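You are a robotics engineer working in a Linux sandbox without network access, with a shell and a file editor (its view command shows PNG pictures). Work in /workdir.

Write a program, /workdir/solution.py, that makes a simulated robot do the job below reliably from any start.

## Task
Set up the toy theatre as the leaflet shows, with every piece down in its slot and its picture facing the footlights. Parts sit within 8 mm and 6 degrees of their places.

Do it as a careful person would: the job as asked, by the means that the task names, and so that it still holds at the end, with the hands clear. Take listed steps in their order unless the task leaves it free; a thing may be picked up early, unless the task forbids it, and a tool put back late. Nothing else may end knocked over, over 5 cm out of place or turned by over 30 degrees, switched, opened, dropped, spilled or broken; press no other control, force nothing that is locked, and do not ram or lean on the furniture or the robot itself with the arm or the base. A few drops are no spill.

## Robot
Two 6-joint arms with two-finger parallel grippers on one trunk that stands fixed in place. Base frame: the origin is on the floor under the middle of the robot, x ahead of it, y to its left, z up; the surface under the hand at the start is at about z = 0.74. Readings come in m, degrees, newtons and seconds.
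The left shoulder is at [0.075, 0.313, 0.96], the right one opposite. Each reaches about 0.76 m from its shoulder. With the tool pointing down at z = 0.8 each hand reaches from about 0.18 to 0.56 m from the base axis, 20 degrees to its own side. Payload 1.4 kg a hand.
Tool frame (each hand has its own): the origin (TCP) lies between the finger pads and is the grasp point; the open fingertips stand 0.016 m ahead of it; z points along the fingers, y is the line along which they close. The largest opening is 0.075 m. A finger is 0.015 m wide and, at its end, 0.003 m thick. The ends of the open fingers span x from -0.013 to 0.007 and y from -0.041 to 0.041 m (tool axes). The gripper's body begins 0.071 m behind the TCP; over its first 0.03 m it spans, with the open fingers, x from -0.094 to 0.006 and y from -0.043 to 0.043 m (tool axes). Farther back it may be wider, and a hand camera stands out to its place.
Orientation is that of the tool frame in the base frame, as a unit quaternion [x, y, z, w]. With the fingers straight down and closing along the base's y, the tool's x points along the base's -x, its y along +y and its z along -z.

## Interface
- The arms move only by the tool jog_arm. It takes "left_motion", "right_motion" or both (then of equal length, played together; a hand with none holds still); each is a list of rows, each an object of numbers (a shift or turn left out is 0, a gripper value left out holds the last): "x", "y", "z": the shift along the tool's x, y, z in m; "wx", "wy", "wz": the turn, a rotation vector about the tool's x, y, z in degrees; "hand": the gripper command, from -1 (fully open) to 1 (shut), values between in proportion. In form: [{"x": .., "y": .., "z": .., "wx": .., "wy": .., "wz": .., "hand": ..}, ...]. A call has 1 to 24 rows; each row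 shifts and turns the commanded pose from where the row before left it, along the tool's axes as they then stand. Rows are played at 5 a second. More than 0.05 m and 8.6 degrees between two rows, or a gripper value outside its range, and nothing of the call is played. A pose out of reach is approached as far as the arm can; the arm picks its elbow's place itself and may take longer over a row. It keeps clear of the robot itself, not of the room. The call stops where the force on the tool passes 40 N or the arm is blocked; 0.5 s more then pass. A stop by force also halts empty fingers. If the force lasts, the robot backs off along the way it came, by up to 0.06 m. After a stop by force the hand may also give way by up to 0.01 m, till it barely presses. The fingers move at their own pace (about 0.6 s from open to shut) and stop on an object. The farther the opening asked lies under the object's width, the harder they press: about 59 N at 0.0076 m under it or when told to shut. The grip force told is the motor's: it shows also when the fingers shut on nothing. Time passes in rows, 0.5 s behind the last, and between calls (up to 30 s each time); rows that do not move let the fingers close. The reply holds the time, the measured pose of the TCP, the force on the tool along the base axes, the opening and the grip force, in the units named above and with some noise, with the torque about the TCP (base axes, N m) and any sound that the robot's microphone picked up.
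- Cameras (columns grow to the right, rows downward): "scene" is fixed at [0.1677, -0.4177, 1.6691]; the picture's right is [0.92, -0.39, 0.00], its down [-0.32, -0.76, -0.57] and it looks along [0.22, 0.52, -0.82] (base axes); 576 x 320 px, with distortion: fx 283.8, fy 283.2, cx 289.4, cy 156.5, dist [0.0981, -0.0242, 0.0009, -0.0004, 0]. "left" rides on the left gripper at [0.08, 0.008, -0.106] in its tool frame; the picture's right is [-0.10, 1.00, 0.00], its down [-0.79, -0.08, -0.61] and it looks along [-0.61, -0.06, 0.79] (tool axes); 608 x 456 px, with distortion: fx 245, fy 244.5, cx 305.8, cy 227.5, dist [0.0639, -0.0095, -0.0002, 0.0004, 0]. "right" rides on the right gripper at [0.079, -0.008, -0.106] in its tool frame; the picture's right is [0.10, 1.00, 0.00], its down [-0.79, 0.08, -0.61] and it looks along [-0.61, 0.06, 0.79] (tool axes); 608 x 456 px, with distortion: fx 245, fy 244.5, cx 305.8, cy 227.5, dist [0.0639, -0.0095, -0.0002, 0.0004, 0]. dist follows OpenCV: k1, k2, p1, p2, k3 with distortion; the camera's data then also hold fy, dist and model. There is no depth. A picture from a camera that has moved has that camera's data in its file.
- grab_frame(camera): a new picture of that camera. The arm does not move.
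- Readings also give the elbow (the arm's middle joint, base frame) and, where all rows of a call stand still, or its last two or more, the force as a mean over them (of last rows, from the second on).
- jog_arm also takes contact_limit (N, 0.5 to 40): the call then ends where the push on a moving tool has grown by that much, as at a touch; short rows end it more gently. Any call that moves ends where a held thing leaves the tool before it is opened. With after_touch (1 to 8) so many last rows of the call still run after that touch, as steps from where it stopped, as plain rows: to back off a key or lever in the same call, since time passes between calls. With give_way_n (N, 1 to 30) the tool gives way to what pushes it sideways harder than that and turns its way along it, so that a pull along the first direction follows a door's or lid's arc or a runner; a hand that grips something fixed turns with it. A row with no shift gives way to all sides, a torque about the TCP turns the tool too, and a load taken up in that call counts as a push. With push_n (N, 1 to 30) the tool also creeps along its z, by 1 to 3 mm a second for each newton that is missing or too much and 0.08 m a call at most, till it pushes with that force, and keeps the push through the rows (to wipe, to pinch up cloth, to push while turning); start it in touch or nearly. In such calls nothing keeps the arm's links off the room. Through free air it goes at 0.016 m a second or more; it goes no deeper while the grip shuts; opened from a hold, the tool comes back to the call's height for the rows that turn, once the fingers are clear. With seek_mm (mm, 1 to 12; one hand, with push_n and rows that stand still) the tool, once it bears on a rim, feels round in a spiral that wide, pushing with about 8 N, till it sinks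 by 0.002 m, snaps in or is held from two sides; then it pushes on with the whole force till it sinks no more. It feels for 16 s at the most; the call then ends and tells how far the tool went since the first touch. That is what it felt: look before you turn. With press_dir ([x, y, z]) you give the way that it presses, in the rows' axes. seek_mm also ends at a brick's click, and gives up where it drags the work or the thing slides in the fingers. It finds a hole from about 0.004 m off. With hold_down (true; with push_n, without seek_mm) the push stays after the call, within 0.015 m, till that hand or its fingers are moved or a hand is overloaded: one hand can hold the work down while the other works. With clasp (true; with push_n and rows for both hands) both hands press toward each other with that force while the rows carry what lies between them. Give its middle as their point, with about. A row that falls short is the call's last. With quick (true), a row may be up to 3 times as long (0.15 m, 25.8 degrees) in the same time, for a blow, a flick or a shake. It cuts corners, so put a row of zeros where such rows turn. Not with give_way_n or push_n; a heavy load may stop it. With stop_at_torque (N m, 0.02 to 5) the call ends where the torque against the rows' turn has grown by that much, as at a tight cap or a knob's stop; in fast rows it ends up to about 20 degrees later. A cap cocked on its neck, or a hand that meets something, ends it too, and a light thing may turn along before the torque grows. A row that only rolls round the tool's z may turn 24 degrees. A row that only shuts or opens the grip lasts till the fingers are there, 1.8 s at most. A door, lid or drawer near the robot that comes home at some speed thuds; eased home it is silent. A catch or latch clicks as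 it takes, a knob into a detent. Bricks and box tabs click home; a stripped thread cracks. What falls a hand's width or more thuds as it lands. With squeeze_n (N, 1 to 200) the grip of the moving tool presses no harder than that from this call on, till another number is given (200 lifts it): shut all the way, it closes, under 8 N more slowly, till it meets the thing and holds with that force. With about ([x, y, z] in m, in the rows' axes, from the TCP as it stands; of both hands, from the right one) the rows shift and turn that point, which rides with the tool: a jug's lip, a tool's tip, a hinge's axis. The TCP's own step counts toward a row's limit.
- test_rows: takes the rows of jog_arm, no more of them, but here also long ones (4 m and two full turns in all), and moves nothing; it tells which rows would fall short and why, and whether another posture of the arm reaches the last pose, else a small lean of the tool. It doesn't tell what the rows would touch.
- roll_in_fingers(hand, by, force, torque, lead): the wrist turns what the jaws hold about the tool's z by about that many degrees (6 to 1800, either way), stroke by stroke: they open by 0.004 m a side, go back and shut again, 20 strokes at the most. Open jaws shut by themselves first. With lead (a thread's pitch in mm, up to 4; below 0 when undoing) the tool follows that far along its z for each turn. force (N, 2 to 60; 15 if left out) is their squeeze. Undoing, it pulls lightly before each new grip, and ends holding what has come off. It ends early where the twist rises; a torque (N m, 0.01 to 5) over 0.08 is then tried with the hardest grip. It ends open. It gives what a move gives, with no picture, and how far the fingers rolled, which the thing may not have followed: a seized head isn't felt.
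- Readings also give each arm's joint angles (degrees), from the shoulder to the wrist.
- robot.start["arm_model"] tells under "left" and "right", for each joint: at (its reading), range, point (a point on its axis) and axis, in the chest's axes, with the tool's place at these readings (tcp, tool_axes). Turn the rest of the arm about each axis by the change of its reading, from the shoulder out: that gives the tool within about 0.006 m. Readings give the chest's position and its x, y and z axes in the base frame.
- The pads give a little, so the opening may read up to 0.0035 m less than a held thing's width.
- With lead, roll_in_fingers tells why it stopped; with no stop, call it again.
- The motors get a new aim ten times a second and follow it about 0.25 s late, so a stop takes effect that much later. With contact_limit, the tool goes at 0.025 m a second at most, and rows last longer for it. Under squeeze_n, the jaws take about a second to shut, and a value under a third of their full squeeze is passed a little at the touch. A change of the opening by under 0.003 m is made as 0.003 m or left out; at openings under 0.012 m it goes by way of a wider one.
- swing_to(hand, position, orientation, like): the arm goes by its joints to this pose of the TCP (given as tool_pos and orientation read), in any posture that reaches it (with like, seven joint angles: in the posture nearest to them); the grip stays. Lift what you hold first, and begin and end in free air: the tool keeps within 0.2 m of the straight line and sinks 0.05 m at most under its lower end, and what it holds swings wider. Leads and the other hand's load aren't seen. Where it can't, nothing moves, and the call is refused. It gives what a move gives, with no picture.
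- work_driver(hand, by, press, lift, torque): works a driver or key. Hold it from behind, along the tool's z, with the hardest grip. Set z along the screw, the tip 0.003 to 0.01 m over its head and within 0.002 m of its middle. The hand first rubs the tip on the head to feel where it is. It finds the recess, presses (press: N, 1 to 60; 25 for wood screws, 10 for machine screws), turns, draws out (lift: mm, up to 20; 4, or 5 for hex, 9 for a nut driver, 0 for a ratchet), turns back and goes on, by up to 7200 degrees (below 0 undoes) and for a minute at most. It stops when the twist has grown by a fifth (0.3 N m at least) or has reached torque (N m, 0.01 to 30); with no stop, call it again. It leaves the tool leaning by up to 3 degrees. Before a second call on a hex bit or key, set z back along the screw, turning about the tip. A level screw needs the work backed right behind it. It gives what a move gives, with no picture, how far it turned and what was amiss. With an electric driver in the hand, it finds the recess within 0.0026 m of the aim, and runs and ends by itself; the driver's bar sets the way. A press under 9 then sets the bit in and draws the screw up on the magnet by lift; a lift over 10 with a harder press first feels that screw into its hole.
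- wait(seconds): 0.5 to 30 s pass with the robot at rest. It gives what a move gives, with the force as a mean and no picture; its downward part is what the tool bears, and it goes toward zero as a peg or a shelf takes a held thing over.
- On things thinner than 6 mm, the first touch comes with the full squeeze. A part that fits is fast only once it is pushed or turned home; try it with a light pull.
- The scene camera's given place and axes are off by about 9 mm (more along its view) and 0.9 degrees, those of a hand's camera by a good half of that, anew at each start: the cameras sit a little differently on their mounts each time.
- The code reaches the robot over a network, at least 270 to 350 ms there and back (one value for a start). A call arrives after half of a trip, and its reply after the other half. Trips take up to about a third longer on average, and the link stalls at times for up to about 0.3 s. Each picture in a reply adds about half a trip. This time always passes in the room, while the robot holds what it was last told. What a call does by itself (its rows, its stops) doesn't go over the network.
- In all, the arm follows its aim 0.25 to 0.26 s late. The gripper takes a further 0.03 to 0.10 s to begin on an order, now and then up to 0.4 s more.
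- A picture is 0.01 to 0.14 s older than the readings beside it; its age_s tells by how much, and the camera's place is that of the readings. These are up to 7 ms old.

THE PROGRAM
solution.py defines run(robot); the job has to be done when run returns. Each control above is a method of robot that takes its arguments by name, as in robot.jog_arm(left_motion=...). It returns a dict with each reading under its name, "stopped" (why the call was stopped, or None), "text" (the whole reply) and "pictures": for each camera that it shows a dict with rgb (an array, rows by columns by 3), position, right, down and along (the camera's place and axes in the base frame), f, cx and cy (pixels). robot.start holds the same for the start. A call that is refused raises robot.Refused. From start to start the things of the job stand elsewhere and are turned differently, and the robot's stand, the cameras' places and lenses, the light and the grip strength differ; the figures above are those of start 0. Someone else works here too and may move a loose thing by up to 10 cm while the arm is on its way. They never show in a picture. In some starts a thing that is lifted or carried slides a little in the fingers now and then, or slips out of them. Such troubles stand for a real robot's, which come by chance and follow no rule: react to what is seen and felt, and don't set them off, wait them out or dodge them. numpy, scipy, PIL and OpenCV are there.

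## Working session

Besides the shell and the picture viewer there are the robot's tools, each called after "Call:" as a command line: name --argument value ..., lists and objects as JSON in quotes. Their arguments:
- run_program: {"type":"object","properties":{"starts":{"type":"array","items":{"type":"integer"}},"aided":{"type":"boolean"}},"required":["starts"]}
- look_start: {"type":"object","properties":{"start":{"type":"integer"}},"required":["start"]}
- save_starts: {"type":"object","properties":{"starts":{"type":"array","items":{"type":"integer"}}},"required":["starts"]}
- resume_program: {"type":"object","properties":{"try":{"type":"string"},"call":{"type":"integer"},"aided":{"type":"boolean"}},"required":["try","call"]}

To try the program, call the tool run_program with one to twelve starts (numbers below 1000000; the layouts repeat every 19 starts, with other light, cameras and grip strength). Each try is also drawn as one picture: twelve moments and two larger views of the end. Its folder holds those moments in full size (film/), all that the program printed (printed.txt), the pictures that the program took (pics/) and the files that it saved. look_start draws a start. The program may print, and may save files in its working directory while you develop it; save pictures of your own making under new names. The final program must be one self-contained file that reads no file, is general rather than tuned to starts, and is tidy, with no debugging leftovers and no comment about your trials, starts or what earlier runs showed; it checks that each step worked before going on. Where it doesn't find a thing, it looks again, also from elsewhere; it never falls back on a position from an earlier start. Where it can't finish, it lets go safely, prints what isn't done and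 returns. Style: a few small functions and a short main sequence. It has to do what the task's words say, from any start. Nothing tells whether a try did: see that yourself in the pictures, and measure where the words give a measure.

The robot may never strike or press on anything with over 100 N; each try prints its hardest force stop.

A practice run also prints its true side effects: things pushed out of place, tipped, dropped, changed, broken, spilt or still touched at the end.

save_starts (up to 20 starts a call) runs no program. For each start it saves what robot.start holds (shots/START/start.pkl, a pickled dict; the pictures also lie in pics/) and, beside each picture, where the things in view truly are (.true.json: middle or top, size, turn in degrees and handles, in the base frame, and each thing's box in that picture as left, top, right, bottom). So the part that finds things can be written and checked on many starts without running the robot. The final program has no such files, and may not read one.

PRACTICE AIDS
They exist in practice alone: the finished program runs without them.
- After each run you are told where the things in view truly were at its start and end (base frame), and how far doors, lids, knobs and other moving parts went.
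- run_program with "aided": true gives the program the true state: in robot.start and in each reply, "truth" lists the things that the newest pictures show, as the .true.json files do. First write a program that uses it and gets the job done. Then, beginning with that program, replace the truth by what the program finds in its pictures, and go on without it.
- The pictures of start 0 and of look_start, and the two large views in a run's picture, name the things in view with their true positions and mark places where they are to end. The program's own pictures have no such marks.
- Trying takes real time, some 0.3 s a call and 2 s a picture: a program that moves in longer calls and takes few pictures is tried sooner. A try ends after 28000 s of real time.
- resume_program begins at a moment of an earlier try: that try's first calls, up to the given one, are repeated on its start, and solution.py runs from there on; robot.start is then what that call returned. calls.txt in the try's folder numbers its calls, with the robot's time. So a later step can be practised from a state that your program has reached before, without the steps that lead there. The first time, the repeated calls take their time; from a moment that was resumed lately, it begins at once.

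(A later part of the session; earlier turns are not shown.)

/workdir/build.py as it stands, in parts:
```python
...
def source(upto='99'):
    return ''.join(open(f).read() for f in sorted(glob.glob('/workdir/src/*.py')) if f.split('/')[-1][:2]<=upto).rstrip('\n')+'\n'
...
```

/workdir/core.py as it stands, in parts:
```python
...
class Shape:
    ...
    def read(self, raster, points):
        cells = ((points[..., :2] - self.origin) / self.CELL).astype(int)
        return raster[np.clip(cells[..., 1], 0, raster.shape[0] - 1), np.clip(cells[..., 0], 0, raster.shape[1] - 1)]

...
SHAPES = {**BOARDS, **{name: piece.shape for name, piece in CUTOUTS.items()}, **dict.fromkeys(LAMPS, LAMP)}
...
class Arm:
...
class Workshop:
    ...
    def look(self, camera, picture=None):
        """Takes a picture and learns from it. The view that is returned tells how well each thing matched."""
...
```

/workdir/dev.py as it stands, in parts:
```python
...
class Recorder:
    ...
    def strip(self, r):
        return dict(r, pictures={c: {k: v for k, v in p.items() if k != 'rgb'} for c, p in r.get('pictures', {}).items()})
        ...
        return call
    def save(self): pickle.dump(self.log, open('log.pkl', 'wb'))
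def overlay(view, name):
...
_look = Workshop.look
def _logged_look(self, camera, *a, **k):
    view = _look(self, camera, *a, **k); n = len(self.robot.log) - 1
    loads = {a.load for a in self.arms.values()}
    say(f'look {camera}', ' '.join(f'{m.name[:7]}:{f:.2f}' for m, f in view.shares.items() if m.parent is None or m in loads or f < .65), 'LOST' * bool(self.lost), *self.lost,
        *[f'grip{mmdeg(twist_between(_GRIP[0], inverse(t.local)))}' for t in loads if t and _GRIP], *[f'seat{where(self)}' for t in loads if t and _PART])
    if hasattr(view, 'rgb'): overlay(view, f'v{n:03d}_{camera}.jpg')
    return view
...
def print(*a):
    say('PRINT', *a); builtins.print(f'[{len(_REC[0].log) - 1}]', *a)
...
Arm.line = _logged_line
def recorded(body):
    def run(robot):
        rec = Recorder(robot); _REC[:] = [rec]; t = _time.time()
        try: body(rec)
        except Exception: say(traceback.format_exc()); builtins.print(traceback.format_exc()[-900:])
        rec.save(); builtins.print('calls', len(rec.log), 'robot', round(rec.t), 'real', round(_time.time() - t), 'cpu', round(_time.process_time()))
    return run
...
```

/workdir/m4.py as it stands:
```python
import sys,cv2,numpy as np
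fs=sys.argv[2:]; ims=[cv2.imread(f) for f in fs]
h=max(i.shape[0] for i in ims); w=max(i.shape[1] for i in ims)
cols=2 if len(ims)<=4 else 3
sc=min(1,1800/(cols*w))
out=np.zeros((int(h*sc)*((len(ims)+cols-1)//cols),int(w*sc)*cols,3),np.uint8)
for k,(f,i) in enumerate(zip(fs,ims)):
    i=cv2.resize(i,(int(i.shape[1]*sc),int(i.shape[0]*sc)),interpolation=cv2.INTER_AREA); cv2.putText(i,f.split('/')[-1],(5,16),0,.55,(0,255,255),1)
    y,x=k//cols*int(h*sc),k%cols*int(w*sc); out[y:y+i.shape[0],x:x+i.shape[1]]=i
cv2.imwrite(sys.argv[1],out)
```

```bash
cd /workdir && cut -c1-150 runs/012_start0/dev.txt | awk -F'[][ ]' '$2>=428' | grep -v raised | grep -v first_grip | sed 's/leaflet:[0-9.]*//' | head -230
```

```text
[428 677s]   line right miss [-0.1 -1.3 -1.4] [-0.3  0.  -0.2] F [0.8, 2.9, -2.0]
[428 677s] PRINT teal wave: the teal wave does not go into its slot
[429 678s] INSERT  right teal wave stage [ 0. -8.  0.]
[432 683s] look right stage:0.95 right h:0.93 left ho:0.95   grip[-3.3 -1.5 -1.8  1.5 -0.7  1.8] seat[-8.1 56.3  6.8 -1.3 -0.  -2.7]
[434 688s] look left stage:0.98 right h:0.90  teal wa:0.95  grip[-2.  -1.3 -0.8  1.5 -0.6  1.9] seat[-6.4 56.1  7.  -1.3  0.  -2.6]
[436 690s] look left right h:0.91 stage:0.96  teal wa:0.99  grip[-3.  -1.3 -1.4  1.5 -0.7  1.8] seat[-0.9 37.3  2.5 -0.7 -0.4 -0.6]
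[437 690s] look right stage:0.97 right h:0.97 left ho:1.00   grip[-1.7 -1.2 -1.1  1.5 -0.6  1.8] seat[-0.9 33.8  0.9 -0.4 -0.5 -0.6]
[438 695s]   line right miss [ 0.1 -2.2  8. ] [-0.   0.4 -0.1] F [-0.6, -1.5, 2.1]
[439 695s] look left right h:0.92 stage:0.82  teal wa:0.83  grip[-0.9 -1.1 -0.8  1.6 -0.6  1.8] seat[ 0.6 20.  -2.1  0.2  0.  -0.4]
[440 697s]   line right miss [ 0.2 -1.1  1. ] [0.2 0.2 0.1] F [-0.4, -1.2, -0.7]
[441 697s] look left right h:0.91 stage:0.97  teal wa:0.99  grip[-0.3 -1.1 -0.8  1.6 -0.5  1.8] seat[ 0.9 30.2 -2.7 -0.1  0.  -0.4]
[442 697s] look right stage:0.91 right h:0.95 left ho:1.00  grip[-0.7 -1.  -0.7  1.5 -0.5  1.8] seat[ 1.4 29.9 -3.  -0.   0.  -0.4]
[443 702s]   line right miss [-0.7  0.3  8.4] [0.3 0.3 0.2] F [-1.3, -2.0, 2.9]
[444 702s] look left right h:0.92 stage:0.92  teal wa:0.99  grip[-1.  -0.9 -0.7  1.6 -0.6  1.8] seat[ 0.3 21.2  0.6 -0.3  0.  -0.4]
[445 704s]   line right miss [-0.6 -1.3 -0.9] [-0.2 -0.1 -0.2] F [0.9, 2.5, -2.5]
[446 704s] look left right h:0.91 stage:0.85  teal wa:0.98  grip[-0.6 -0.8 -1.3  1.8 -0.6  1.9] seat[ 0.8 27.7 -1.   0.2  0.1 -0.2]
[447 704s] look right stage:0.97 right h:0.95 left ho:1.00  grip[-0.9 -0.8 -1.4  1.8 -0.6  1.9] seat[ 0.5 27.3 -1.   0.3  0.  -0.3]
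[448 708s]   line right miss [-0.8  1.3  7.5] [ 0.4  0.2 -0.2] F [-1.6, -5.9, 4.3]
[449 708s] look left right h:0.92 stage:0.95  teal wa:0.99  grip[-1.7 -0.8 -0.7  1.8 -0.6  1.9] seat[ 0.5 21.3  0.3 -0.2  0.3 -0.2]
[450 710s]   line right miss [-0.8 -0.9  2.2] [ 0.1 -0.  -0.1] F [0.8, 2.5, -1.4]
[451 710s] look left right h:0.90 stage:0.97  teal wa:0.99  grip[-1.5 -0.8 -1.3  1.9 -0.5  1.8] seat[ 1.  31.  -0.8 -0.2  0.3 -0.1]
[452 710s] look right stage:0.96 right h:0.95 left ho:0.98  grip[-1.4 -0.7 -1.2  1.8 -0.5  1.8] seat[ 0.6 30.5 -1.6 -0.1  0.3 -0.2]
[453 714s]   line right miss [-1.8 -3.3  2.5] [-0.3  0.1 -0.4] F [-0.2, -4.8, 2.1]
[454 714s] look left right h:0.92 stage:0.80  teal wa:0.98  grip[-1.9 -0.7 -1.1  1.9 -0.6  1.8] seat[ 0.9 15.3 -2.2  0.5  0.1 -0.1]
[455 718s]   line right miss [-0.8 -2.   2.9] [-0.3  0.1 -0.3] F [-0.4, -1.6, 1.7]
[457 721s]   line right miss [-1.1  0.3  1.8] [ 0.5  0.3 -0.1] F [1.6, 4.6, -1.4]
[457 721s] CHECK_SLOT  teal wave stage [ 0. -8.  0.]
[458 721s] look left stage:0.98 right h:0.92  
[458 721s] TAKE  blue wave
[458 721s]   grip [ 0. 38.  0.] z [-0.34 -0.94  0.  ] y [0. 0. 1.]
[458 721s] GRASP  left blue wave 121
[462 732s] look left left ho:0.82 
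[464 734s] look left left ho:0.85 
[465 738s]   line left miss [-0.2  1.1  2.2] [ 0.1 -0.3 -0. ] F [0.5, -1.0, 1.2]
[466 739s]   got [-1.2  0.  -0.6  0.  -0.3  0. ] gap 0.0042
[466 739s] HOLD left blue wave [-1. 39.  0.]
[467 742s]   line left miss [-0.8 -1.2 -1.1] [-0.2  0.2  0.1] F [0.8, 0.3, -2.3]
[467 742s] INSERT  left blue wave stage [ 0. 60.  0.]
[472 758s] look left   grip[ 0.  0. -0.  0.  0.  0.] seat[ 2.7 56.8  0.2 -0.1 -0.1 -0. ]
[473 758s] look scene right h:0.79 left ho:0.68 castle:0.22 stage:0.75   grip[ 0.  0. -0.  0.  0.  0.] seat[ 2.7 56.8  0.2 -0.1 -0.1 -0. ]
[476 769s] look right stage:0.84 first f:0.36 second :0.46 right h:0.79 left ho:0.74 castle:0.47 tree:0.56  blue wa:0.82  grip[ 0.5 -0.  -
[478 772s] look right stage:0.86 second :0.55 right h:0.79 left ho:0.74 castle:0.47 tree:0.61  blue wa:0.90  grip[ 0.9 -0.  -1.   0.  -0.2
[479 772s] look left right h:0.88 stage:0.91 first f:0.59   grip[ 2.3 -0.  -0.6  0.1  0.1  0.1] seat[-0.9 29.9 -1.9 -0.  -0.3  0.3]
[480 776s]   line left miss [ 1.   1.2 -0.8] [-0.  -0.3 -0.1] F [-0.6, 0.3, 1.6]
[481 776s] look right stage:0.87 second :0.55 right h:0.77 left ho:0.73 castle:0.43 tree:0.56  blue wa:0.82  grip[ 2.  -0.  -0.8  0.1  0.5
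[482 779s]   line left miss [-0.   0.1  0.3] [ 0.  -0.1  0.1] F [0.5, -0.8, 4.8]
[484 782s]   line left miss [ 0.9  2.2 -3.5] [-0.2  0.4 -0.2] F [0.9, -0.8, -1.2]
[484 782s] CHECK_SLOT  blue wave stage [ 0. 60.  0.]
[485 782s] look right stage:0.88 second :0.63 right h:0.76 left ho:0.72 castle:0.40 tree:0.54  
[485 782s] TAKE  ship
[485 782s]   grip [ 0. 78.  0.] z [-0.77 -0.64  0.  ] y [0. 0. 1.]
[485 782s] GRASP  right ship 64
[489 792s] look right right h:0.79 lightho:0.64 cliff:0.60 stage:0.83 tree:0.59 left ho:0.69  
[491 795s] look right right h:0.84 stage:0.85 left ho:0.84  
[492 799s]   line right miss [-0.7 -2.5 -1.3] [0.1 0.1 0. ] F [0.1, -0.4, 1.7]
[493 800s]   got [ 4.2  0.  -0.1  0.   0.2  0. ] gap 0.0043
[493 800s] HOLD right ship [ 3. 75.  0.]
[494 803s]   line right miss [-0.4 -0.5 -1.6] [-0.1  0.  -0.2] F [0.1, 0.4, -3.7]
[494 803s] INSERT  right ship stage [ 5. 26.  0.]
[498 816s] look right   grip[ 0.  0.  0.  0. -0.  0.] seat[-5.6 55.2  5.7 -1.6  0.4 -2.6]
[499 816s] look scene right h:0.81 left ho:0.80 castle:0.32 stage:0.78   grip[ 0.  0.  0.  0. -0.  0.] seat[-5.6 55.2  5.7 -1.6  0.4 -2.6]
[501 822s] look left stage:0.86 right h:0.89  ship:0.49  grip[ 0.  0.  0.  0. -0.  0.] seat[-5.6 55.2  5.7 -1.6  0.4 -2.6]
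[501 822s] PRINT ship: the ship is not seen in the hand
[502 824s] INSERT  right ship stage [ 5. 26.  0.]
[504 826s] look right stage:0.88 first f:0.58 right h:0.84   grip[ 0.  0.  0.  0. -0.  0.] seat[ 2.9 51.8 -0.4  0.2 -0.   0.1]
[505 826s] look left stage:0.88 right h:0.96  ship:0.52  grip[ 0.  0.  0.  0. -0.  0.] seat[ 2.9 51.8 -0.4  0.2 -0.   0.1]
[505 826s] PRINT ship: the ship is not seen in the hand
[506 829s] INSERT  right ship stage [ 5. 26.  0.]
[508 831s] look right stage:0.87 first f:0.47 right h:0.83   grip[ 0.  0.  0.  0. -0.  0.] seat[-1.9 47.1 -0.9 -0.6 -0.3 -0.8]
[509 831s] look left stage:0.87 right h:0.85  ship:0.58  grip[ 0.  0.  0.  0. -0.  0.] seat[-1.9 47.1 -0.9 -0.6 -0.3 -0.8]
[509 831s] PRINT ship: the ship is not seen in the hand
[510 834s] INSERT  right ship stage [ 5. 26.  0.]
[512 836s] look right stage:0.89 first f:0.53 right h:0.84   grip[ 0.  0.  0.  0. -0.  0.] seat[ 0.5 55.4 -1.3 -0.3 -0.3 -0.2]
[513 836s] look left stage:0.88 right h:0.94  ship:0.50  grip[ 0.  0.  0.  0. -0.  0.] seat[ 0.5 55.4 -1.3 -0.3 -0.3 -0.2]
[513 836s] PRINT ship: the ship is not seen in the hand
[514 840s] INSERT  right ship stage [ 5. 26.  0.]
[516 840s] look right stage:0.86 first f:0.58 right h:0.84   grip[ 0.  0.  0.  0. -0.  0.] seat[-4.5 58.2  2.5 -1.2 -0.7 -1.3]
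[517 840s] look left stage:0.88 right h:0.86 arch:0.00  ship:0.50  grip[ 0.  0.  0.  0. -0.  0.] seat[-4.5 58.2  2.5 -1.2 -0.7 -1.3]
[517 840s] PRINT ship: the ship is not seen in the hand
[518 844s] INSERT  right ship stage [ 5. 26.  0.]
[520 845s] look right stage:0.87 first f:0.59 right h:0.83   grip[ 0.  0.  0.  0. -0.  0.] seat[-4.8 53.8  1.8 -1.6 -0.6 -1.2]
[521 845s] look left stage:0.88 right h:0.76  ship:0.54  grip[ 0.  0.  0.  0. -0.  0.] seat[-4.8 53.8  1.8 -1.6 -0.6 -1.2]
[521 845s] PRINT ship: the ship is not seen in the hand
[522 849s] INSERT  right ship stage [ 5. 26.  0.]
[524 850s] look right stage:0.85 first f:0.64 right h:0.78   grip[ 0.  0.  0.  0. -0.  0.] seat[-14.1  61.8   0.6  -0.5  -0.4  -3.5]
[526 853s] look left stage:0.90  ship:0.77  grip[ 0.  -0.   0.6  0.1  0.3 -0.1] seat[-14.   62.3   0.8  -0.6  -0.4  -3.9]
[528 855s] look left stage:0.89 right h:0.59  ship:0.64  grip[ 0.6 -0.   0.1  0.1  0.2 -0.2] seat[-2.  30.5  3.  -0.7 -0.2  0. ]
[529 855s] look right stage:0.86 first f:0.46 right h:0.80   grip[ 0.8 -0.   0.3  0.2  0.2 -0.2] seat[-2.  30.   2.8 -0.7 -0.1 -0. ]
[530 860s]   line right miss [0.  1.5 1.4] [-0.2 -0.1 -0.2] F [-0.1, 0.5, 1.0]
[531 860s] look left stage:0.88 right h:0.80  ship:0.67  grip[ 1.4 -0.  -0.1  0.1  0.1 -0.3] seat[-0.9 13.7  1.   0.1  0.1  0. ]
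[532 862s]   line right miss [1.3 0.6 2.9] [-0.1 -0.1  0.3] F [1.2, 4.3, 4.4]
[534 866s]   line right miss [0.7 1.4 0.2] [-0.4 -0.2  0.2] F [2.2, 3.3, -0.4]
[534 866s] CHECK_SLOT  ship stage [ 5. 26.  0.]
[535 866s] look left stage:0.83 arch:0.56 right h:0.72  
[535 866s] TAKE  castle
[535 866s]   grip [  0. 114.   0.] z [-0.34 -0.94  0.  ] y [0. 0. 1.]
[535 866s] GRASP  left castle 224
[538 873s] look left left ho:0.95 
[540 876s] look left left ho:0.89 
[541 879s]   line left miss [ 0.5 -1.6  0.4] [-0.4 -0.   0.2] F [-1.8, -1.1, 1.0]
[542 880s]   got [ 1.2  0.   1.1  0.  -0.1  0. ] gap 0.0042
[542 880s] HOLD left castle [  1. 113.   0.]
[543 882s]   line left miss [ 0.2 -0.6 -2.3] [-0.2  0.1  0.1] F [-7.7, -4.5, -1.5]
[543 882s] INSERT  left castle stage [88. 60.  0.]
[548 898s] look left right h:0.95 stage:0.90 left ho:0.97   grip[0. 0. 0. 0. 0. 0.] seat[31.  58.9  0.7  0.4 -0.  -0.3]
[551 907s] look right stage:0.95 left ho:0.58 right h:1.00 castle:0.90  grip[-0.2  0.  -0.4 -0.   0.  -0. ] seat[31.  58.5  0.7  0.4 -0.1 -0.4]
[553 910s] look right stage:0.91 left ho:0.46 right h:1.00 castle:0.87  grip[ 0.1 -0.  -0.6 -0.1  0.6 -0. ] seat[ 1.6 24.   2.4 -0.2  0.1 -0.4]
[554 910s] look left right h:0.88 stage:0.88 first f:0.63 left ho:0.92   grip[ 1.2 -0.  -0.7 -0.   0.7 -0. ] seat[ 1.4 24.5  1.3 -0.3 -0.2
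[555 914s]   line left miss [-0.5 -0.2  8.4] [ 0.1  0.1 -0.1] F [0.2, -0.9, 8.2]
[556 914s] look right stage:0.90 left ho:0.46 right h:1.00 castle:0.92  grip[ 1.2 -0.1 -0.8 -0.   0.6 -0.1] seat[ 0.9 20.2 -0.1  0.   0.   0.2]
[557 916s]   line left miss [-1.3  0.5 -2.4] [-0.2  0.4  0.2] F [0.1, 0.5, -1.5]
[558 916s] look right stage:0.91 left ho:0.46 right h:1.00 castle:0.84  grip[ 1.3 -0.1 -0.7 -0.   0.6 -0.1] seat[ 2.7 27.8  0.6 -0.2 -0.   0.6]
[559 916s] look left stage:0.89 first f:0.56 left ho:0.97   grip[ 1.6 -0.  -0.6 -0.1  0.6 -0. ] seat[ 2.5 27.9  0.3 -0.2  0.   0.6]
[560 921s]   line left miss [-0.4  0.3 -1.5] [-0.2  0.1  0.2] F [1.7, -0.7, 1.8]
[561 921s] look right stage:0.91 right h:1.00 left ho:0.65 tree:0.54 castle:0.82  grip[ 1.7 -0.  -0.6 -0.1  0.3 -0. ] seat[ 0.7 10.7  0.5 -0.2 -0.1  0
[562 923s]   line left miss [-0.8 -0.1  1.1] [-0.1  0.2  0.2] F [-0.6, 0.3, 4.3]
[564 926s]   line left miss [-0.5 -0.1 -2. ] [0.1 0.4 0.2] F [0.1, 0.8, -2.1]
[564 926s] CHECK_SLOT  castle stage [88. 60.  0.]
[565 926s] look right stage:0.94 right h:1.00 
[565 926s] TAKE  lighthouse
[565 926s]   grip [ -4. 114.   0.] z [ 0. -1.  0.] y [-0. -0. -1.]
[565 926s] GRASP  right lighthouse 207
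[569 940s] look right right h:0.94 
[571 943s] look right right h:0.95 
[572 947s]   line right miss [1.3 1.  3.7] [-0.2  0.2 -0.2] F [-0.3, 1.0, 1.8]
[573 948s]   got [ 1.2  0.  -3.2  0.   0.2  0. ] gap 0.0042
[573 948s] HOLD right lighthouse [ -5. 117.   0.]
[574 951s]   line right miss [-0.6 -0.5 -0.3] [-0.2 -0.1  0.1] F [-0.6, -0.4, -3.1]
[574 951s] INSERT  right lighthouse right holder [-71. -30.   0.]
[578 966s] look right right h:0.92 stage:0.96   grip[0. 0. 0. 0. 0. 0.] seat[-0.5 52.4 -1.8  0.4 -0.1  0.3]
[581 980s] look left right h:0.93 stage:0.84 blue wa:0.31  lightho:0.81  grip[-1.3  0.   0.4 -0.1  0.3  0. ] seat[-1.2 52.8 -1.5  0.2 -0.1
[583 983s] look left right h:0.94 stage:0.84 blue wa:0.38  lightho:0.89  grip[-1.9  0.   0.4 -0.2  0.4  0.1] seat[ 0.4 31.3  3.3 -0.8 -0.2
[584 983s] look right right h:0.92 stage:0.95  grip[-2.2  0.   0.2 -0.2  0.4  0.1] seat[ 0.  31.1  3.7 -0.8 -0.2  0.1]
[585 988s]   line right miss [-0.6  1.2 -0.1] [ 0.   0.1 -0.5] F [2.2, 0.5, 1.2]
[586 988s] look left right h:0.92 stage:0.81 blue wa:0.34  lightho:0.88  grip[-2.4  0.   0.1 -0.3  0.5  0.1] seat[ 1.2 11.8 -0.2 -0.1  0.5
[587 990s]   line right miss [0.4 0.  0.7] [ 0.3 -0.1  0.2] F [-0.2, -0.2, 2.1]
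[589 994s]   line right miss [-0.9 -1.6  1.1] [ 0. -0. -0.] F [-2.7, -1.9, -2.6]
[589 994s] CHECK_SLOT  lighthouse right holder [-71. -30.   0.]
[590 994s] look right right h:0.92 stage:0.94 
[590 994s] TAKE  lighthouse
[590 994s]   grip [  4. 114.   0.] z [-0.5  -0.87  0.  ] y [0. 0. 1.]
[590 994s] GRASP  left lighthouse 131
[595 1010s] look left right h:0.86 
[597 1013s] look left right h:0.87 
[598 1016s]   line left miss [ 0.2  0.3 -0.6] [ 0.1 -0.3 -0.2] F [-1.6, 3.6, -1.2]
[599 1018s]   got [-0.6  0.   0.6  0.  -0.4  0. ] gap 0.0044
[599 1018s] HOLD left lighthouse [  3. 114.   0.]
[600 1020s]   line left miss [ 1.7 -1.6  0.7] [-0.1 -0.3  0. ] F [0.0, 0.8, -2.0]
[600 1020s] INSERT  left lighthouse stage [-88.  60.   0.]
[602 1025s] look left stage:0.82   grip[0. 0. 0. 0. 0. 0.] seat[-27.7  56.2  -1.3   0.7   1.5  -5.2]
[604 1031s] look right stage:0.94 first f:0.56 right h:1.00 left ho:0.90  lightho:0.63  grip[ 0.3 -0.   1.1  0.1 -0.4 -0.1] seat[-26.6  57
[606 1034s] look right stage:0.94 first f:0.61 right h:0.97  lightho:0.91  grip[-0.4 -0.   1.2  0.  -0.1  0. ] seat[ 0.3 27.   0.5  0.3  0
[607 1034s] look left stage:0.95 right h:0.75   grip[-0.8 -0.   0.4 -0.1 -0.3  0. ] seat[ 1.3 26.  -0.3  0.3 -0.1  0.1]
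[608 1038s]   line left miss [-0.6 -0.1  1.4] [-0.1 -0.3 -0.2] F [1.2, -0.6, 2.2]
[609 1038s] look right stage:0.93 first f:0.64 right h:0.97  lightho:0.92  grip[-0.5 -0.   0.7  0.  -0.2  0. ] seat[-0.4 14.   0.6 -0.1  0
[610 1041s]   line left miss [1.  1.6 3.1] [-0.  -0.2 -0.1] F [0.0, -1.0, 0.9]
[612 1044s]   line left miss [ 1.9 -0.1 -0.4] [ 0.3 -0.2 -0.3] F [3.9, -1.6, 0.5]
[612 1044s] CHECK_SLOT  lighthouse stage [-88.  60.   0.]
[613 1044s] look right stage:0.94 first f:0.60 right h:0.91 left ho:0.90  
[613 1044s] TAKE  tree
[613 1044s]   grip [  0. 130.   0.] z [-0.5  -0.87  0.  ] y [0. 0. 1.]
[613 1044s] GRASP  left tree 191
[617 1055s] look left left ho:0.95  
[619 1058s] look left left ho:0.97  
[620 1061s]   line left miss [-1.1  1.1 -0.4] [-0.3 -0.1 -0.2] F [0.8, -0.7, 0.9]
[621 1062s]   got [0.8 0.  3.  0.  0.  0. ] gap 0.0042
[621 1062s] HOLD left tree [ -1. 127.   0.]
[622 1064s]   line left miss [-0.2  0.  -3. ] [-0.2  0.  -0.1] F [1.2, 0.0, -2.2]
[622 1064s] INSERT  left tree stage [100. -36.   0.]
[625 1073s] look left stage:0.89 left ho:0.84   grip[ 0.  0.  0.  0. -0.  0.] seat[-13.4  52.9   5.9   0.4   2.1  -2.8]
[627 1077s] look right stage:0.94 left ho:0.81 tree:0.99  grip[ 1.2 -0.  -0.8  0.1  0.1 -0. ] seat[-15.2  52.9   6.2   0.3   2.   -3. ]
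[629 1080s] look right stage:0.93 left ho:0.77 tree:0.94  grip[ 1.5 -0.  -0.8  0.1  0.1 -0.1] seat[ 0.4 29.4 -1.3  0.1 -0.3  0.1]
[630 1080s] look left stage:0.90 right h:0.94 left ho:0.84   grip[ 1.   0.  -1.3 -0.1  0.1  0. ] seat[ 0.8 28.8 -1.2  0.3 -0.1  0.1]
[631 1084s]   line left miss [-1.   0.3 -0.5] [-0.1 -0.3  0.1] F [0.2, 0.6, 1.6]
[632 1084s] look right stage:0.92 left ho:0.81 tree:0.95  grip[ 1.1  0.  -1.3 -0.1 -0.1  0. ] seat[ 0.7 11.5  0.3 -0.1 -0.  -0.1]
[633 1087s]   line left miss [-0.1  0.9  0.4] [-0.1  0.1  0.1] F [-0.2, -0.9, 3.8]
[635 1090s]   line left miss [-0.6 -0.9 -0.4] [ 0.4 -0.7 -0.2] F [1.1, 0.6, -2.2]
[635 1090s] CHECK_SLOT  tree stage [100. -36.   0.]
[636 1090s] look right stage:0.93 left ho:0.78 
[636 1090s] TAKE  cliff
[636 1090s]   grip [  0. 126.   0.] z [ 0.17 -0.98  0.  ] y [0. 0. 1.]
[636 1090s] GRASP  right cliff 286
[639 1099s] look right right h:0.91 stage:0.90  
[641 1102s] look right right h:0.94 stage:0.94  
[642 1106s]   line right miss [0.3 0.3 0.7] [ 0.1 -0.   0.2] F [-0.2, 0.7, 2.1]
[643 1107s]   got [0.5 0.  0.1 0.  0.2 0. ] gap 0.0042
[643 1107s] HOLD right cliff [  1. 126.   0.]
[644 1109s]   line right miss [-0.8 -1.1 -1.9] [-0.2  0.2 -0. ] F [3.8, 3.9, -1.1]
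[644 1109s] INSERT  right cliff right holder [-71. -30.   0.]
[647 1118s] look right   grip[ 0.  0. -0.  0.  0.  0.] seat[-1.1 55.6  1.3 -0.1  0.1 -0.1]
[648 1118s] look scene right h:0.81 stage:0.83 first f:0.59 left ho:0.83   grip[ 0.  0. -0.  0.  0.  0.] seat[-1.1 55.6  1.3 -0.1  0.1 -0.
[651 1127s] look left right h:0.88 stage:0.96  cliff:0.90  grip[-1.2  0.  -0.2 -0.  -0.1 -0. ] seat[ 1.  55.8  1.  -0.   0.2  0.1]
[653 1131s] look left right h:0.90 stage:0.95  cliff:0.92  grip[-1.4 -0.  -0.1  0.1  0.1  0. ] seat[-0.8 27.4 -0.9  0.3 -0.1 -0.5]
[654 1131s] look right right h:0.89 stage:0.96   grip[-2.1 -0.   0.1  0.1 -0.1  0. ] seat[-0.7 27.2 -0.7  0.3  0.  -0.5]
[655 1135s]   line right miss [ 0.3 -0.9 -0.7] [0.2 0.1 0.1] F [-0.5, 0.3, 1.5]
[656 1135s] look left right h:0.90 stage:0.95 cliff:0.88  grip[-2.1 -0.   0.   0.1 -0.1  0.1] seat[-0.6 11.3  0.1  0.1 -0.   0.1]
[657 1138s]   line right miss [-0.2  0.1  0.7] [0.1 0.1 0.3] F [0.1, -0.4, 4.6]
[659 1141s]   line right miss [-0.2  2.2  0.8] [ 0.1 -0.   0.4] F [-0.5, 0.0, -2.0]
[659 1141s] CHECK_SLOT  cliff right holder [-71. -30.   0.]
[660 1141s] look right right h:0.89 stage:0.98 
[660 1141s] TAKE  cliff
[660 1141s]   grip [  0. 126.   0.] z [-0.5  -0.87  0.  ] y [0. 0. 1.]
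[660 1141s] GRASP  left cliff 181
[665 1156s] look left right h:0.83 
[667 1159s] look left right h:0.84 
[668 1162s]   line left miss [-0.7 -0.6 -2.6] [ 0.2  0.4 -0.2] F [-2.8, 3.4, -0.3]
[669 1163s]   got [-1.2  0.   3.   0.  -0.1  0. ] gap 0.0042
[669 1163s] HOLD left cliff [ -3. 124.   0.]
[670 1166s]   line left miss [ 0.7 -0.1 -2.2] [ 0.1  0.1 -0.2] F [-0.4, 1.4, -2.9]
[670 1166s] INSERT  left cliff stage [-100.  -36.    0.]
[673 1173s] look left stage:0.92   grip[0. 0. 0. 0. 0. 0.] seat[-12.   54.5 -15.1   2.   -1.3  -2.6]
[676 1183s] look right stage:0.92 right h:1.00 left ho:0.93  cliff:0.87  grip[-0.1 -0.   1.   0.1  1.3 -0. ] seat[-14.1  55.5 -14.9   1.9 
[678 1186s] look right stage:0.93 right h:1.00 left ho:0.88  cliff:0.85  grip[-0.3 -0.   0.6  0.1  1.7 -0. ] seat[ 0.3 27.9  0.2  0.  -0.1
[679 1186s] look left stage:0.91   grip[-0.2 -0.   0.5  0.1  1.8 -0. ] seat[ 0.4 28.  -0.2  0.  -0.  -0.3]
[680 1190s]   line left miss [0.7 0.2 2.9] [ 0.1 -0.3 -0. ] F [0.2, -0.5, 2.1]
[681 1190s] look right stage:0.92 right h:1.00 left ho:0.93  cliff:0.84  grip[-0.1 -0.   0.7  0.1  1.7 -0.1] seat[-1.3 15.3  0.3  0.   0. 
[682 1194s]   line left miss [ 0.1 -0.6  1.6] [-0.  -0.1  0.1] F [2.1, -0.9, 3.6]
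[684 1197s]   line left miss [ 1.7  2.4 -2.1] [ 0.  -0.1 -0. ] F [5.1, -1.5, -0.1]
[684 1197s] CHECK_SLOT  cliff stage [-100.  -36.    0.]
[685 1197s] look right stage:0.91 first f:0.59 second :0.48 right h:0.99 left ho:0.92  
[685 1197s] TAKE  sky
[685 1197s]   grip [  0. 146.   0.] z [-0.77 -0.64  0.  ] y [0. 0. 1.]
[685 1197s] GRASP  left sky 78
[688 1204s] look left left ho:0.98 
[690 1208s] look left left ho:0.97 
[691 1211s]   line left miss [-0.7  1.2  1.2] [-0.  -0.4 -0.4] F [-1.1, 0.3, 1.5]
[692 1212s]   got [ 0.3  0.   1.5  0.  -0.2  0. ] gap 0.0046
[692 1212s] HOLD left sky [ -1. 145.   0.]
[693 1215s]   line left miss [ 0.2 -0.4 -7.3] [-0.4  0.2  0.6] F [-0.6, -0.1, -3.5]
[693 1215s] INSERT  left sky stage [ 0. 96.  0.]
```

```bash
cd /workdir && R=runs/012_start0; python3 m4.py tmp/m.jpg $R/v051_left.jpg $R/v057_left.jpg $R/v062_right.jpg $R/v063_left.jpg $R/v065_right.jpg $R/v087_right.jpg; ls $R/pics | head -5; cut -c1-150 runs/012_start0/dev.txt | awk -F'[][ ]' '$2>=693' | grep -v raised | grep -v first_grip | sed 's/leaflet:[0-9.]*//'
```

```text
000_left.json
000_left.png
000_right.json
000_right.png
000_scene.json
[693 1215s]   line left miss [ 0.2 -0.4 -7.3] [-0.4  0.2  0.6] F [-0.6, -0.1, -3.5]
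[693 1215s] INSERT  left sky stage [ 0. 96.  0.]
[698 1233s] look left right h:0.92 stage:0.81   grip[0. 0. 0. 0. 0. 0.] seat[-2.  53.1 -8.2  2.  -0.5 -1. ]
[700 1240s] look right right h:0.86 stage:0.94  sky:0.92  grip[ 1.2 -0.1 -1.3  0.1 -0.1  0. ] seat[-3.6 53.2 -8.   2.  -0.4 -0.9]
[702 1243s] look right right h:0.85 stage:0.88 left ho:0.96  sky:0.91  grip[ 1.5 -0.1 -1.6  0.1 -0.1  0.2] seat[-2.1 30.4 -0.1 -0.   0.2 -
[703 1243s] look left right h:0.90 stage:0.80   grip[ 1.  -0.  -1.4 -0.  -0.1  0.2] seat[-1.6 29.3  0.   0.1  0.2 -0.1]
[704 1247s]   line left miss [-0.2 -0.5 -0.3] [-0.   0.   0.2] F [0.9, 0.9, 0.3]
[705 1247s] look right right h:0.87 stage:0.75  sky:0.86  grip[ 1.1 -0.  -1.1  0.  -0.1  0.2] seat[ 0.3 12.2  0.1 -0.2 -0.1  0. ]
[706 1250s]   line left miss [0.5 1.3 1. ] [-0.2  0.   0. ] F [-0.6, -1.2, 1.6]
[708 1254s]   line left miss [ 2.8 -2.7  8.8] [ 0.6 -1.5 -0.8] F [3.3, -1.6, 0.1]
[708 1254s] CHECK_SLOT  sky stage [ 0. 96.  0.]
[709 1254s] look right right h:0.86 stage:0.82  
[709 1254s] TAKE  arch
[709 1254s]   grip [-88. 170.   0.] z [-0.34 -0.94  0.  ] y [-0. -0. -1.]
[709 1254s] GRASP  right arch 210
[712 1269s] look right stage:0.73 lightho:0.57 right h:0.89  
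[714 1272s] look right right h:0.80 arch:0.56 stage:0.71  
[715 1276s]   line right miss [0.2 1.2 2.1] [-0.2  0.1  0.1] F [-0.5, -0.5, 2.0]
[716 1277s]   got [ 1.5  0.  -0.5  0.  -0.   0. ] gap 0.0044
[716 1277s] HOLD right arch [-89. 171.   0.]
[717 1279s]   line right miss [-0.9 -2.4 -4.8] [ 0.5 -0.2  0.2] F [0.1, -0.7, -2.8]
[717 1279s] HAND_OVER  right arch 95
[723 1301s] look left stage:0.98 right h:1.00 arch:0.82  grip[-1.3  0.  -1.9  0.2  0.3  0.1]
[723 1301s]   grip [ 88. 166.   0.] z [-0.77 -0.64  0.  ] y [0. 0. 1.]
[723 1301s] GRASP  left arch 95
[726 1306s] look left right h:1.00 arch:0.79  grip[-1.  -0.  -1.7  0.2  0.7  0.1]
[728 1309s] look left right h:0.99 stage:1.00 arch:0.98  grip[-0.7 -0.  -1.7  0.3  0.8  0. ]
[729 1312s]   line left miss [-1.6 -1.1  0.1] [-0.2 -0.3 -0.2] F [-3.0, 3.0, -0.9]
[730 1314s]   got [-1.6  0.   0.2  0.  -0.2  0. ] gap 0.0043
[730 1314s] HOLD left arch [ 87. 167.   0.]
[732 1317s]   line right miss [3.  0.4 7.5] [ 1.8 -0.3  1.3] F [1.5, 0.1, -0.5]
[732 1317s] INSERT  left arch stage [  0. -72.   0.]
[735 1324s] look left stage:0.83   grip[-0.  0.  0.  0. -0.  0.] seat[-11.9  62.5   8.3   0.6   2.   -2.8]
[737 1331s] look right left ho:1.00 stage:0.81  arch:0.87  grip[ 0.5  0.  -0.2 -0.2  0.3  0.1] seat[-13.3  63.4   7.7   0.8   1.9  -3.1]
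[739 1334s] look right left ho:1.00 sky:0.00 stage:0.80  arch:0.85  grip[ 0.8 -0.   0.2 -0.3  0.1  0.1] seat[ 5.8 23.2  1.1 -0.2 -0.2  1.2
[740 1334s] look left stage:0.87 left ho:0.98   grip[ 0.9  0.1 -0.  -0.4  0.2  0.1] seat[ 6.3 23.   1.  -0.2 -0.2  1.2]
[741 1339s]   line left miss [-0.6 -1.1 -4.5] [-0.2  0.2  0.1] F [0.8, 1.2, 2.2]
[742 1339s] look right left ho:1.00 stage:0.84  arch:0.94  grip[ 0.7  0.1 -0.1 -0.4  0.8  0. ] seat[-0.5  7.9 -0.6 -0.3 -0.  -0.4]
[743 1341s]   line left miss [-0.2  0.1  0.5] [-0.2 -0.3  0.1] F [-3.2, -0.4, 3.0]
[745 1344s]   line left miss [ 3.8 -1.2  4.6] [ 0.2 -1.8 -0.2] F [0.1, 1.5, -2.2]
[745 1344s] CHECK_SLOT  arch stage [  0. -72.   0.]
[746 1344s] look right stage:0.94 left ho:1.00  
[746 1344s] FINISH  
[748 1355s] PRINT The theatre is set up.
```

View /workdir/tmp/m.jpg

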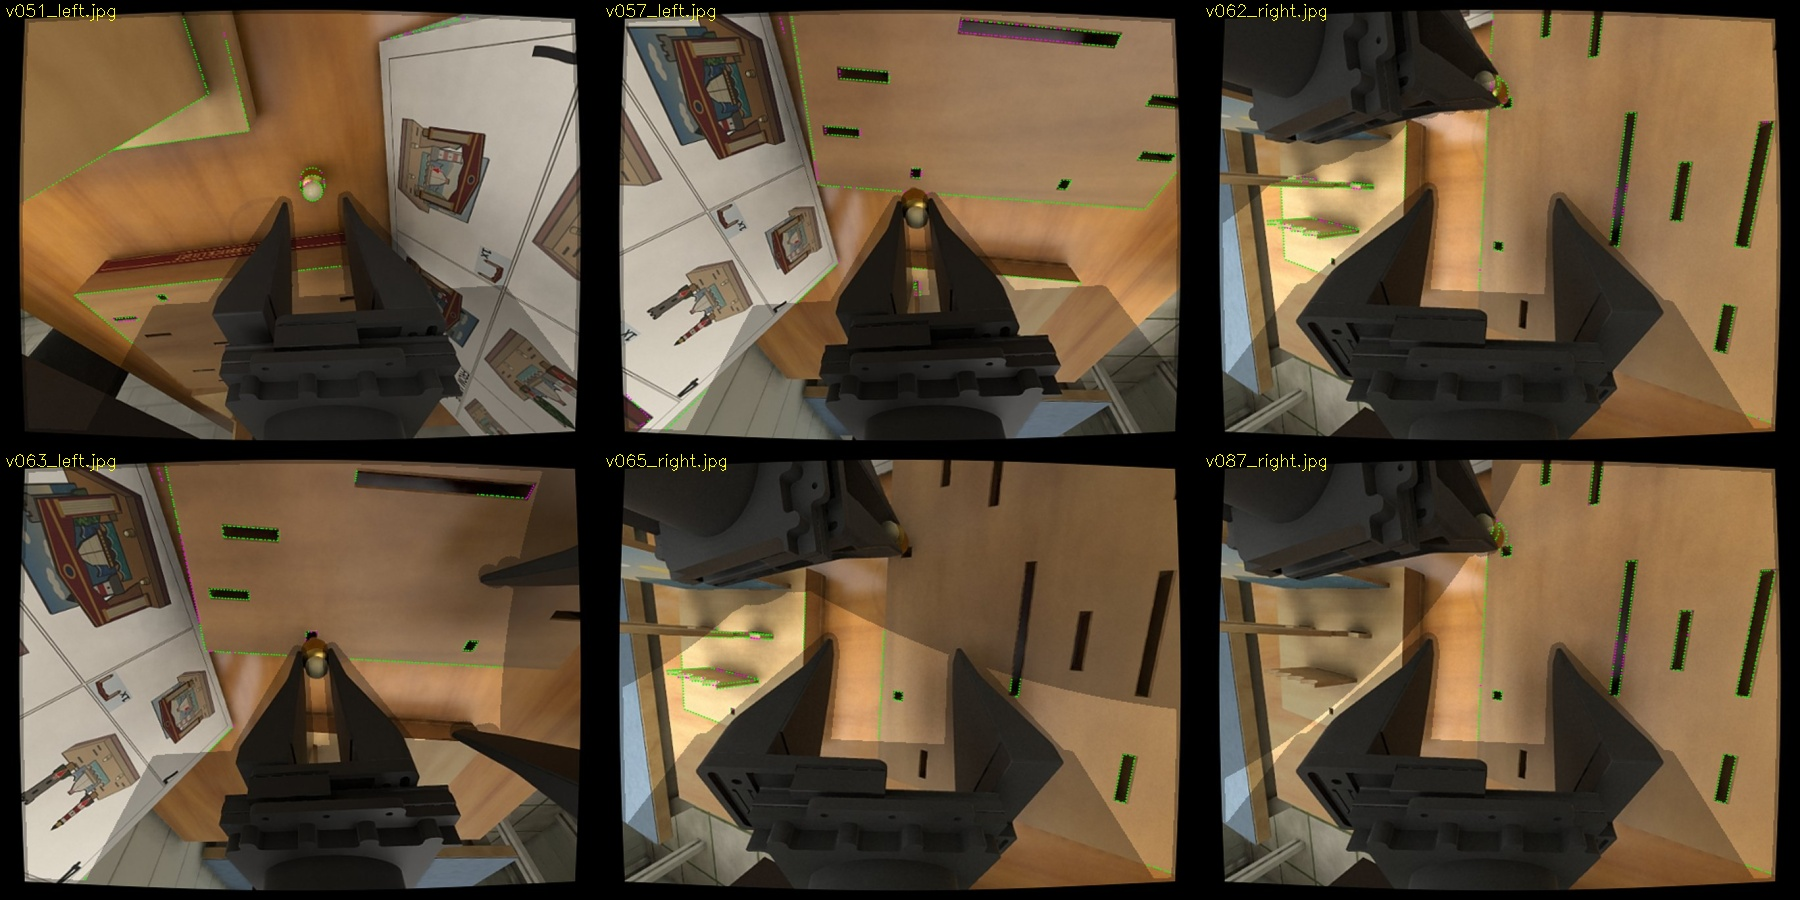

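```bash
cd /workdir && python3 - <<'E'
s=open('dev.py').read()
s=s.replace('''def _logged_look(self, camera, *a, **k):
    view = _look(self, camera, *a, **k); n = len(self.robot.log) - 1
''','''class _Pickler(pickle.Pickler):
    def persistent_id(self, x):
        if isinstance(x, Recorder): return 'robot'
        if isinstance(x, (Shape, Lamp)): return next(n for n, s in SHAPES.items() if s is x)
        if isinstance(x, type) and x.__name__ in ('Workshop', 'Scene', 'Frame', 'Linkage', 'Arm', 'Servo'): return 'class ' + x.__name__
        if isinstance(x, dict) and 'pictures' in x and x['pictures']: return ('reading', Recorder.strip(None, x))
def snapshot(shop, name):
    import io, zlib
    f = io.BytesIO(); _Pickler(f).dump(shop); _SNAPS[name] = zlib.compress(f.getvalue(), 1)
_SNAPS = {}
def _logged_look(self, camera, *a, **k):
    snapshot(self, (len(self.robot.log) - (1 if a else 0), camera))
    view = _look(self, camera, *a, **k); n = len(self.robot.log) - 1
''')
s=s.replace("def save(self): pickle.dump(self.log, open('log.pkl', 'wb'))","def save(self): pickle.dump(self.log, open('log.pkl', 'wb')); pickle.dump((_SNAPS, _MOVES), open('snaps.pkl', 'wb'))")
s=s.replace("def recorded(body):",'''_follow, _MOVES = Arm.follow, []
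def _logged_follow(self, postures, free=True, **k):
    m = dict(side=self.side, q0=self.q, aim0=self.aim, postures=np.array(postures), free=free, servo=self.servo.values.copy(), load=self.load and self.load.name)
    _follow(self, postures, free, **k); _MOVES.append(dict(m, n=len(self.robot.log) - 1, q=self.q, aim=self.aim))
Arm.follow = _logged_follow
def recorded(body):''')
open('dev.py','w').write(s)
E
ls runs/012_start0/pics | sed -n '5,14p'; head -20 runs/012_start0/calls.txt
cat > replay.py <<'E'
"""Replays a run's logged replies through the current source + dev.py (writes into tmp/replay)."""
import sys, os, pickle, glob, cv2, build, shutil
run=os.path.abspath(sys.argv[1]); L=pickle.load(open(run+'/log.pkl','rb'))
def with_rgb(i):
    r=dict(L[i][2]); r['pictures']={c:dict(p,rgb=cv2.imread(f'{run}/pics/{i:03d}_{c}.png')[...,::-1].copy()) for c,p in r.get('pictures',{}).items()}; return r
class Refused(Exception): pass
class Fake:
    Refused=Refused
    def __init__(s): s.start=with_rgb(0); s.i=0
    def __getattr__(s,name):
        def call(**k):
            s.i+=1; assert L[s.i][0]==name and set(k)==set(L[s.i][1]),(s.i,name)
            return with_rgb(s.i)
        return call
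d='/workdir/tmp/replay'; shutil.rmtree(d,ignore_errors=True); os.makedirs(d); os.chdir(d)
C={}; exec(compile(build.source()+open('/workdir/dev.py').read(),'core.py','exec'),C); C['run'](Fake())
E
```

```text
000_scene.json
000_scene.png
003_left.json
003_left.png
005_left.json
005_left.png
008_left.json
008_left.png
012_right.json
012_right.png
1 13.6 s jog_arm
2 14.1 s grab_frame
3 17.3 s jog_arm
4 17.6 s grab_frame
5 21.2 s jog_arm
6 21.5 s grab_frame
7 24.6 s jog_arm
8 26.9 s jog_arm
9 27.2 s grab_frame
10 30.3 s jog_arm
11 30.7 s grab_frame
12 34.6 s jog_arm
13 35.0 s grab_frame
14 38.1 s jog_arm
15 38.5 s grab_frame
16 43.9 s jog_arm
17 44.2 s grab_frame
18 49.9 s jog_arm
19 50.2 s grab_frame
20 53.2 s jog_arm
```

```bash
cd /workdir && ls runs/012_start0/pics/*.png | wc -l; python3 - <<'E'
import pickle,glob,json
L=pickle.load(open('runs/012_start0/log.pkl','rb'))
g=[(i,list(x[2]['pictures'])) for i,x in enumerate(L) if x[2].get('pictures')]
print(len(g),g[:12])
print([f.split('/')[-1] for f in sorted(glob.glob('runs/012_start0/pics/*.png'))][:16])
print(open('runs/012_start0/pics/003_left.json').read()[:900])
E
```

```text
350
348 [(0, ['scene', 'right', 'left']), (2, ['left']), (4, ['left']), (6, ['left']), (9, ['right']), (11, ['right']), (13, ['right']), (15, ['right']), (17, ['left']), (19, ['right']), (21, ['left']), (22, ['left'])]
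['000_left.png', '000_right.png', '000_scene.png', '003_left.png', '005_left.png', '008_left.png', '012_right.png', '014_right.png', '017_right.png', '019_right.png', '022_left.png', '025_right.png', '027_left.png', '028_left.png', '031_left.png', '033_left.png']
{"position": [0.1174, 0.0941, 1.1481], "right": [-0.1465, 0.9695, -0.1965], "down": [0.676, 0.2432, 0.6956], "along": [0.7222, -0.0309, -0.691], "f": 245.0, "cx": 305.8, "cy": 227.5, "fy": 244.5, "dist": [0.0639, -0.0095, -0.0002, 0.0004, 0], "model": "radial", "age_s": 0.112}
```

```bash
cd /workdir && cat > runlib.py <<'E'
"""Loads a run: logged replies with pictures, and snapshots of the workshop before each look."""
import os, pickle, glob, cv2, io, zlib
class Run:
    def __init__(s, path, snaps=None):
        s.path=os.path.abspath(path) if '/' in path else glob.glob(f'/workdir/runs/{path}*')[0]; s.L=pickle.load(open(s.path+'/log.pkl','rb'))
        files=sorted(glob.glob(s.path+'/pics/*.png'),key=lambda f:int(f.split('/')[-1].split('_')[0]))
        s.files={(0,c):f'{s.path}/pics/000_{c}.png' for c in ('scene','left','right')}
        s.files.update(zip([(i,c) for i,x in enumerate(s.L) if i for c in x[2].get('pictures',{})],files[3:]))
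        f=snaps or s.path+'/snaps.pkl'
        if os.path.exists(f): s.snaps,s.moves=pickle.load(open(f,'rb'))
    def reply(s,i):
        r=dict(s.L[i][2]); r['pictures']={c:dict(p,rgb=cv2.imread(s.files[i,c])[...,::-1].copy()) for c,p in r.get('pictures',{}).items()}; return r
    def shop(s,i,C,camera=None):
        """The workshop before look i, with the classes of namespace C; and camera, picture."""
        camera=camera or next(iter(s.L[i][2]['pictures']))
        class U(pickle.Unpickler):
            def persistent_load(u,p):
                if p=='robot': return None
                if isinstance(p,tuple): return p[1]
                return C[p[6:]] if p.startswith('class ') else C['SHAPES'][p]
        return U(io.BytesIO(zlib.decompress(s.snaps[i,camera]))).load(),camera,s.reply(i)['pictures'][camera]
E
cat > replay.py <<'E'
"""Replays a run's logged replies through the current source + dev.py (writes into tmp/replay)."""
import sys, os, build, shutil
from runlib import Run
R=Run(sys.argv[1])
class Refused(Exception): pass
class Fake:
    Refused=Refused
    def __init__(s): s.start=R.reply(0); s.i=0
    def __getattr__(s,name):
        def call(**k):
            s.i+=1; assert R.L[s.i][0]==name and set(k)==set(R.L[s.i][1]),(s.i,name)
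            return R.reply(s.i)
        return call
d='/workdir/tmp/replay'; shutil.rmtree(d,ignore_errors=True); os.makedirs(d); os.chdir(d)
C={}; exec(compile(build.source()+open('/workdir/dev.py').read(),'core.py','exec'),C); C['run'](Fake())
E
sed -i 's/if isinstance(x, dict) and .pictures. in x and x\[.pictures.\]: return/if isinstance(x, dict) and x.get("pictures") and any("rgb" in p for p in x["pictures"].values()): return/' dev.py
OPENBLAS_NUM_THREADS=1 python3 replay.py 012 | tail -5; ls -la tmp/replay/*.pkl
```

```text
[513] ship: the ship is not seen in the hand
[517] ship: the ship is not seen in the hand
[521] ship: the ship is not seen in the hand
[748] The theatre is set up.
calls 749 robot 1355 real 268 cpu 260
-rw-r--r-- 1 agent agent  1205209 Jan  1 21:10 tmp/replay/log.pkl
-rw-r--r-- 1 agent agent 55555815 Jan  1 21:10 tmp/replay/snaps.pkl
```

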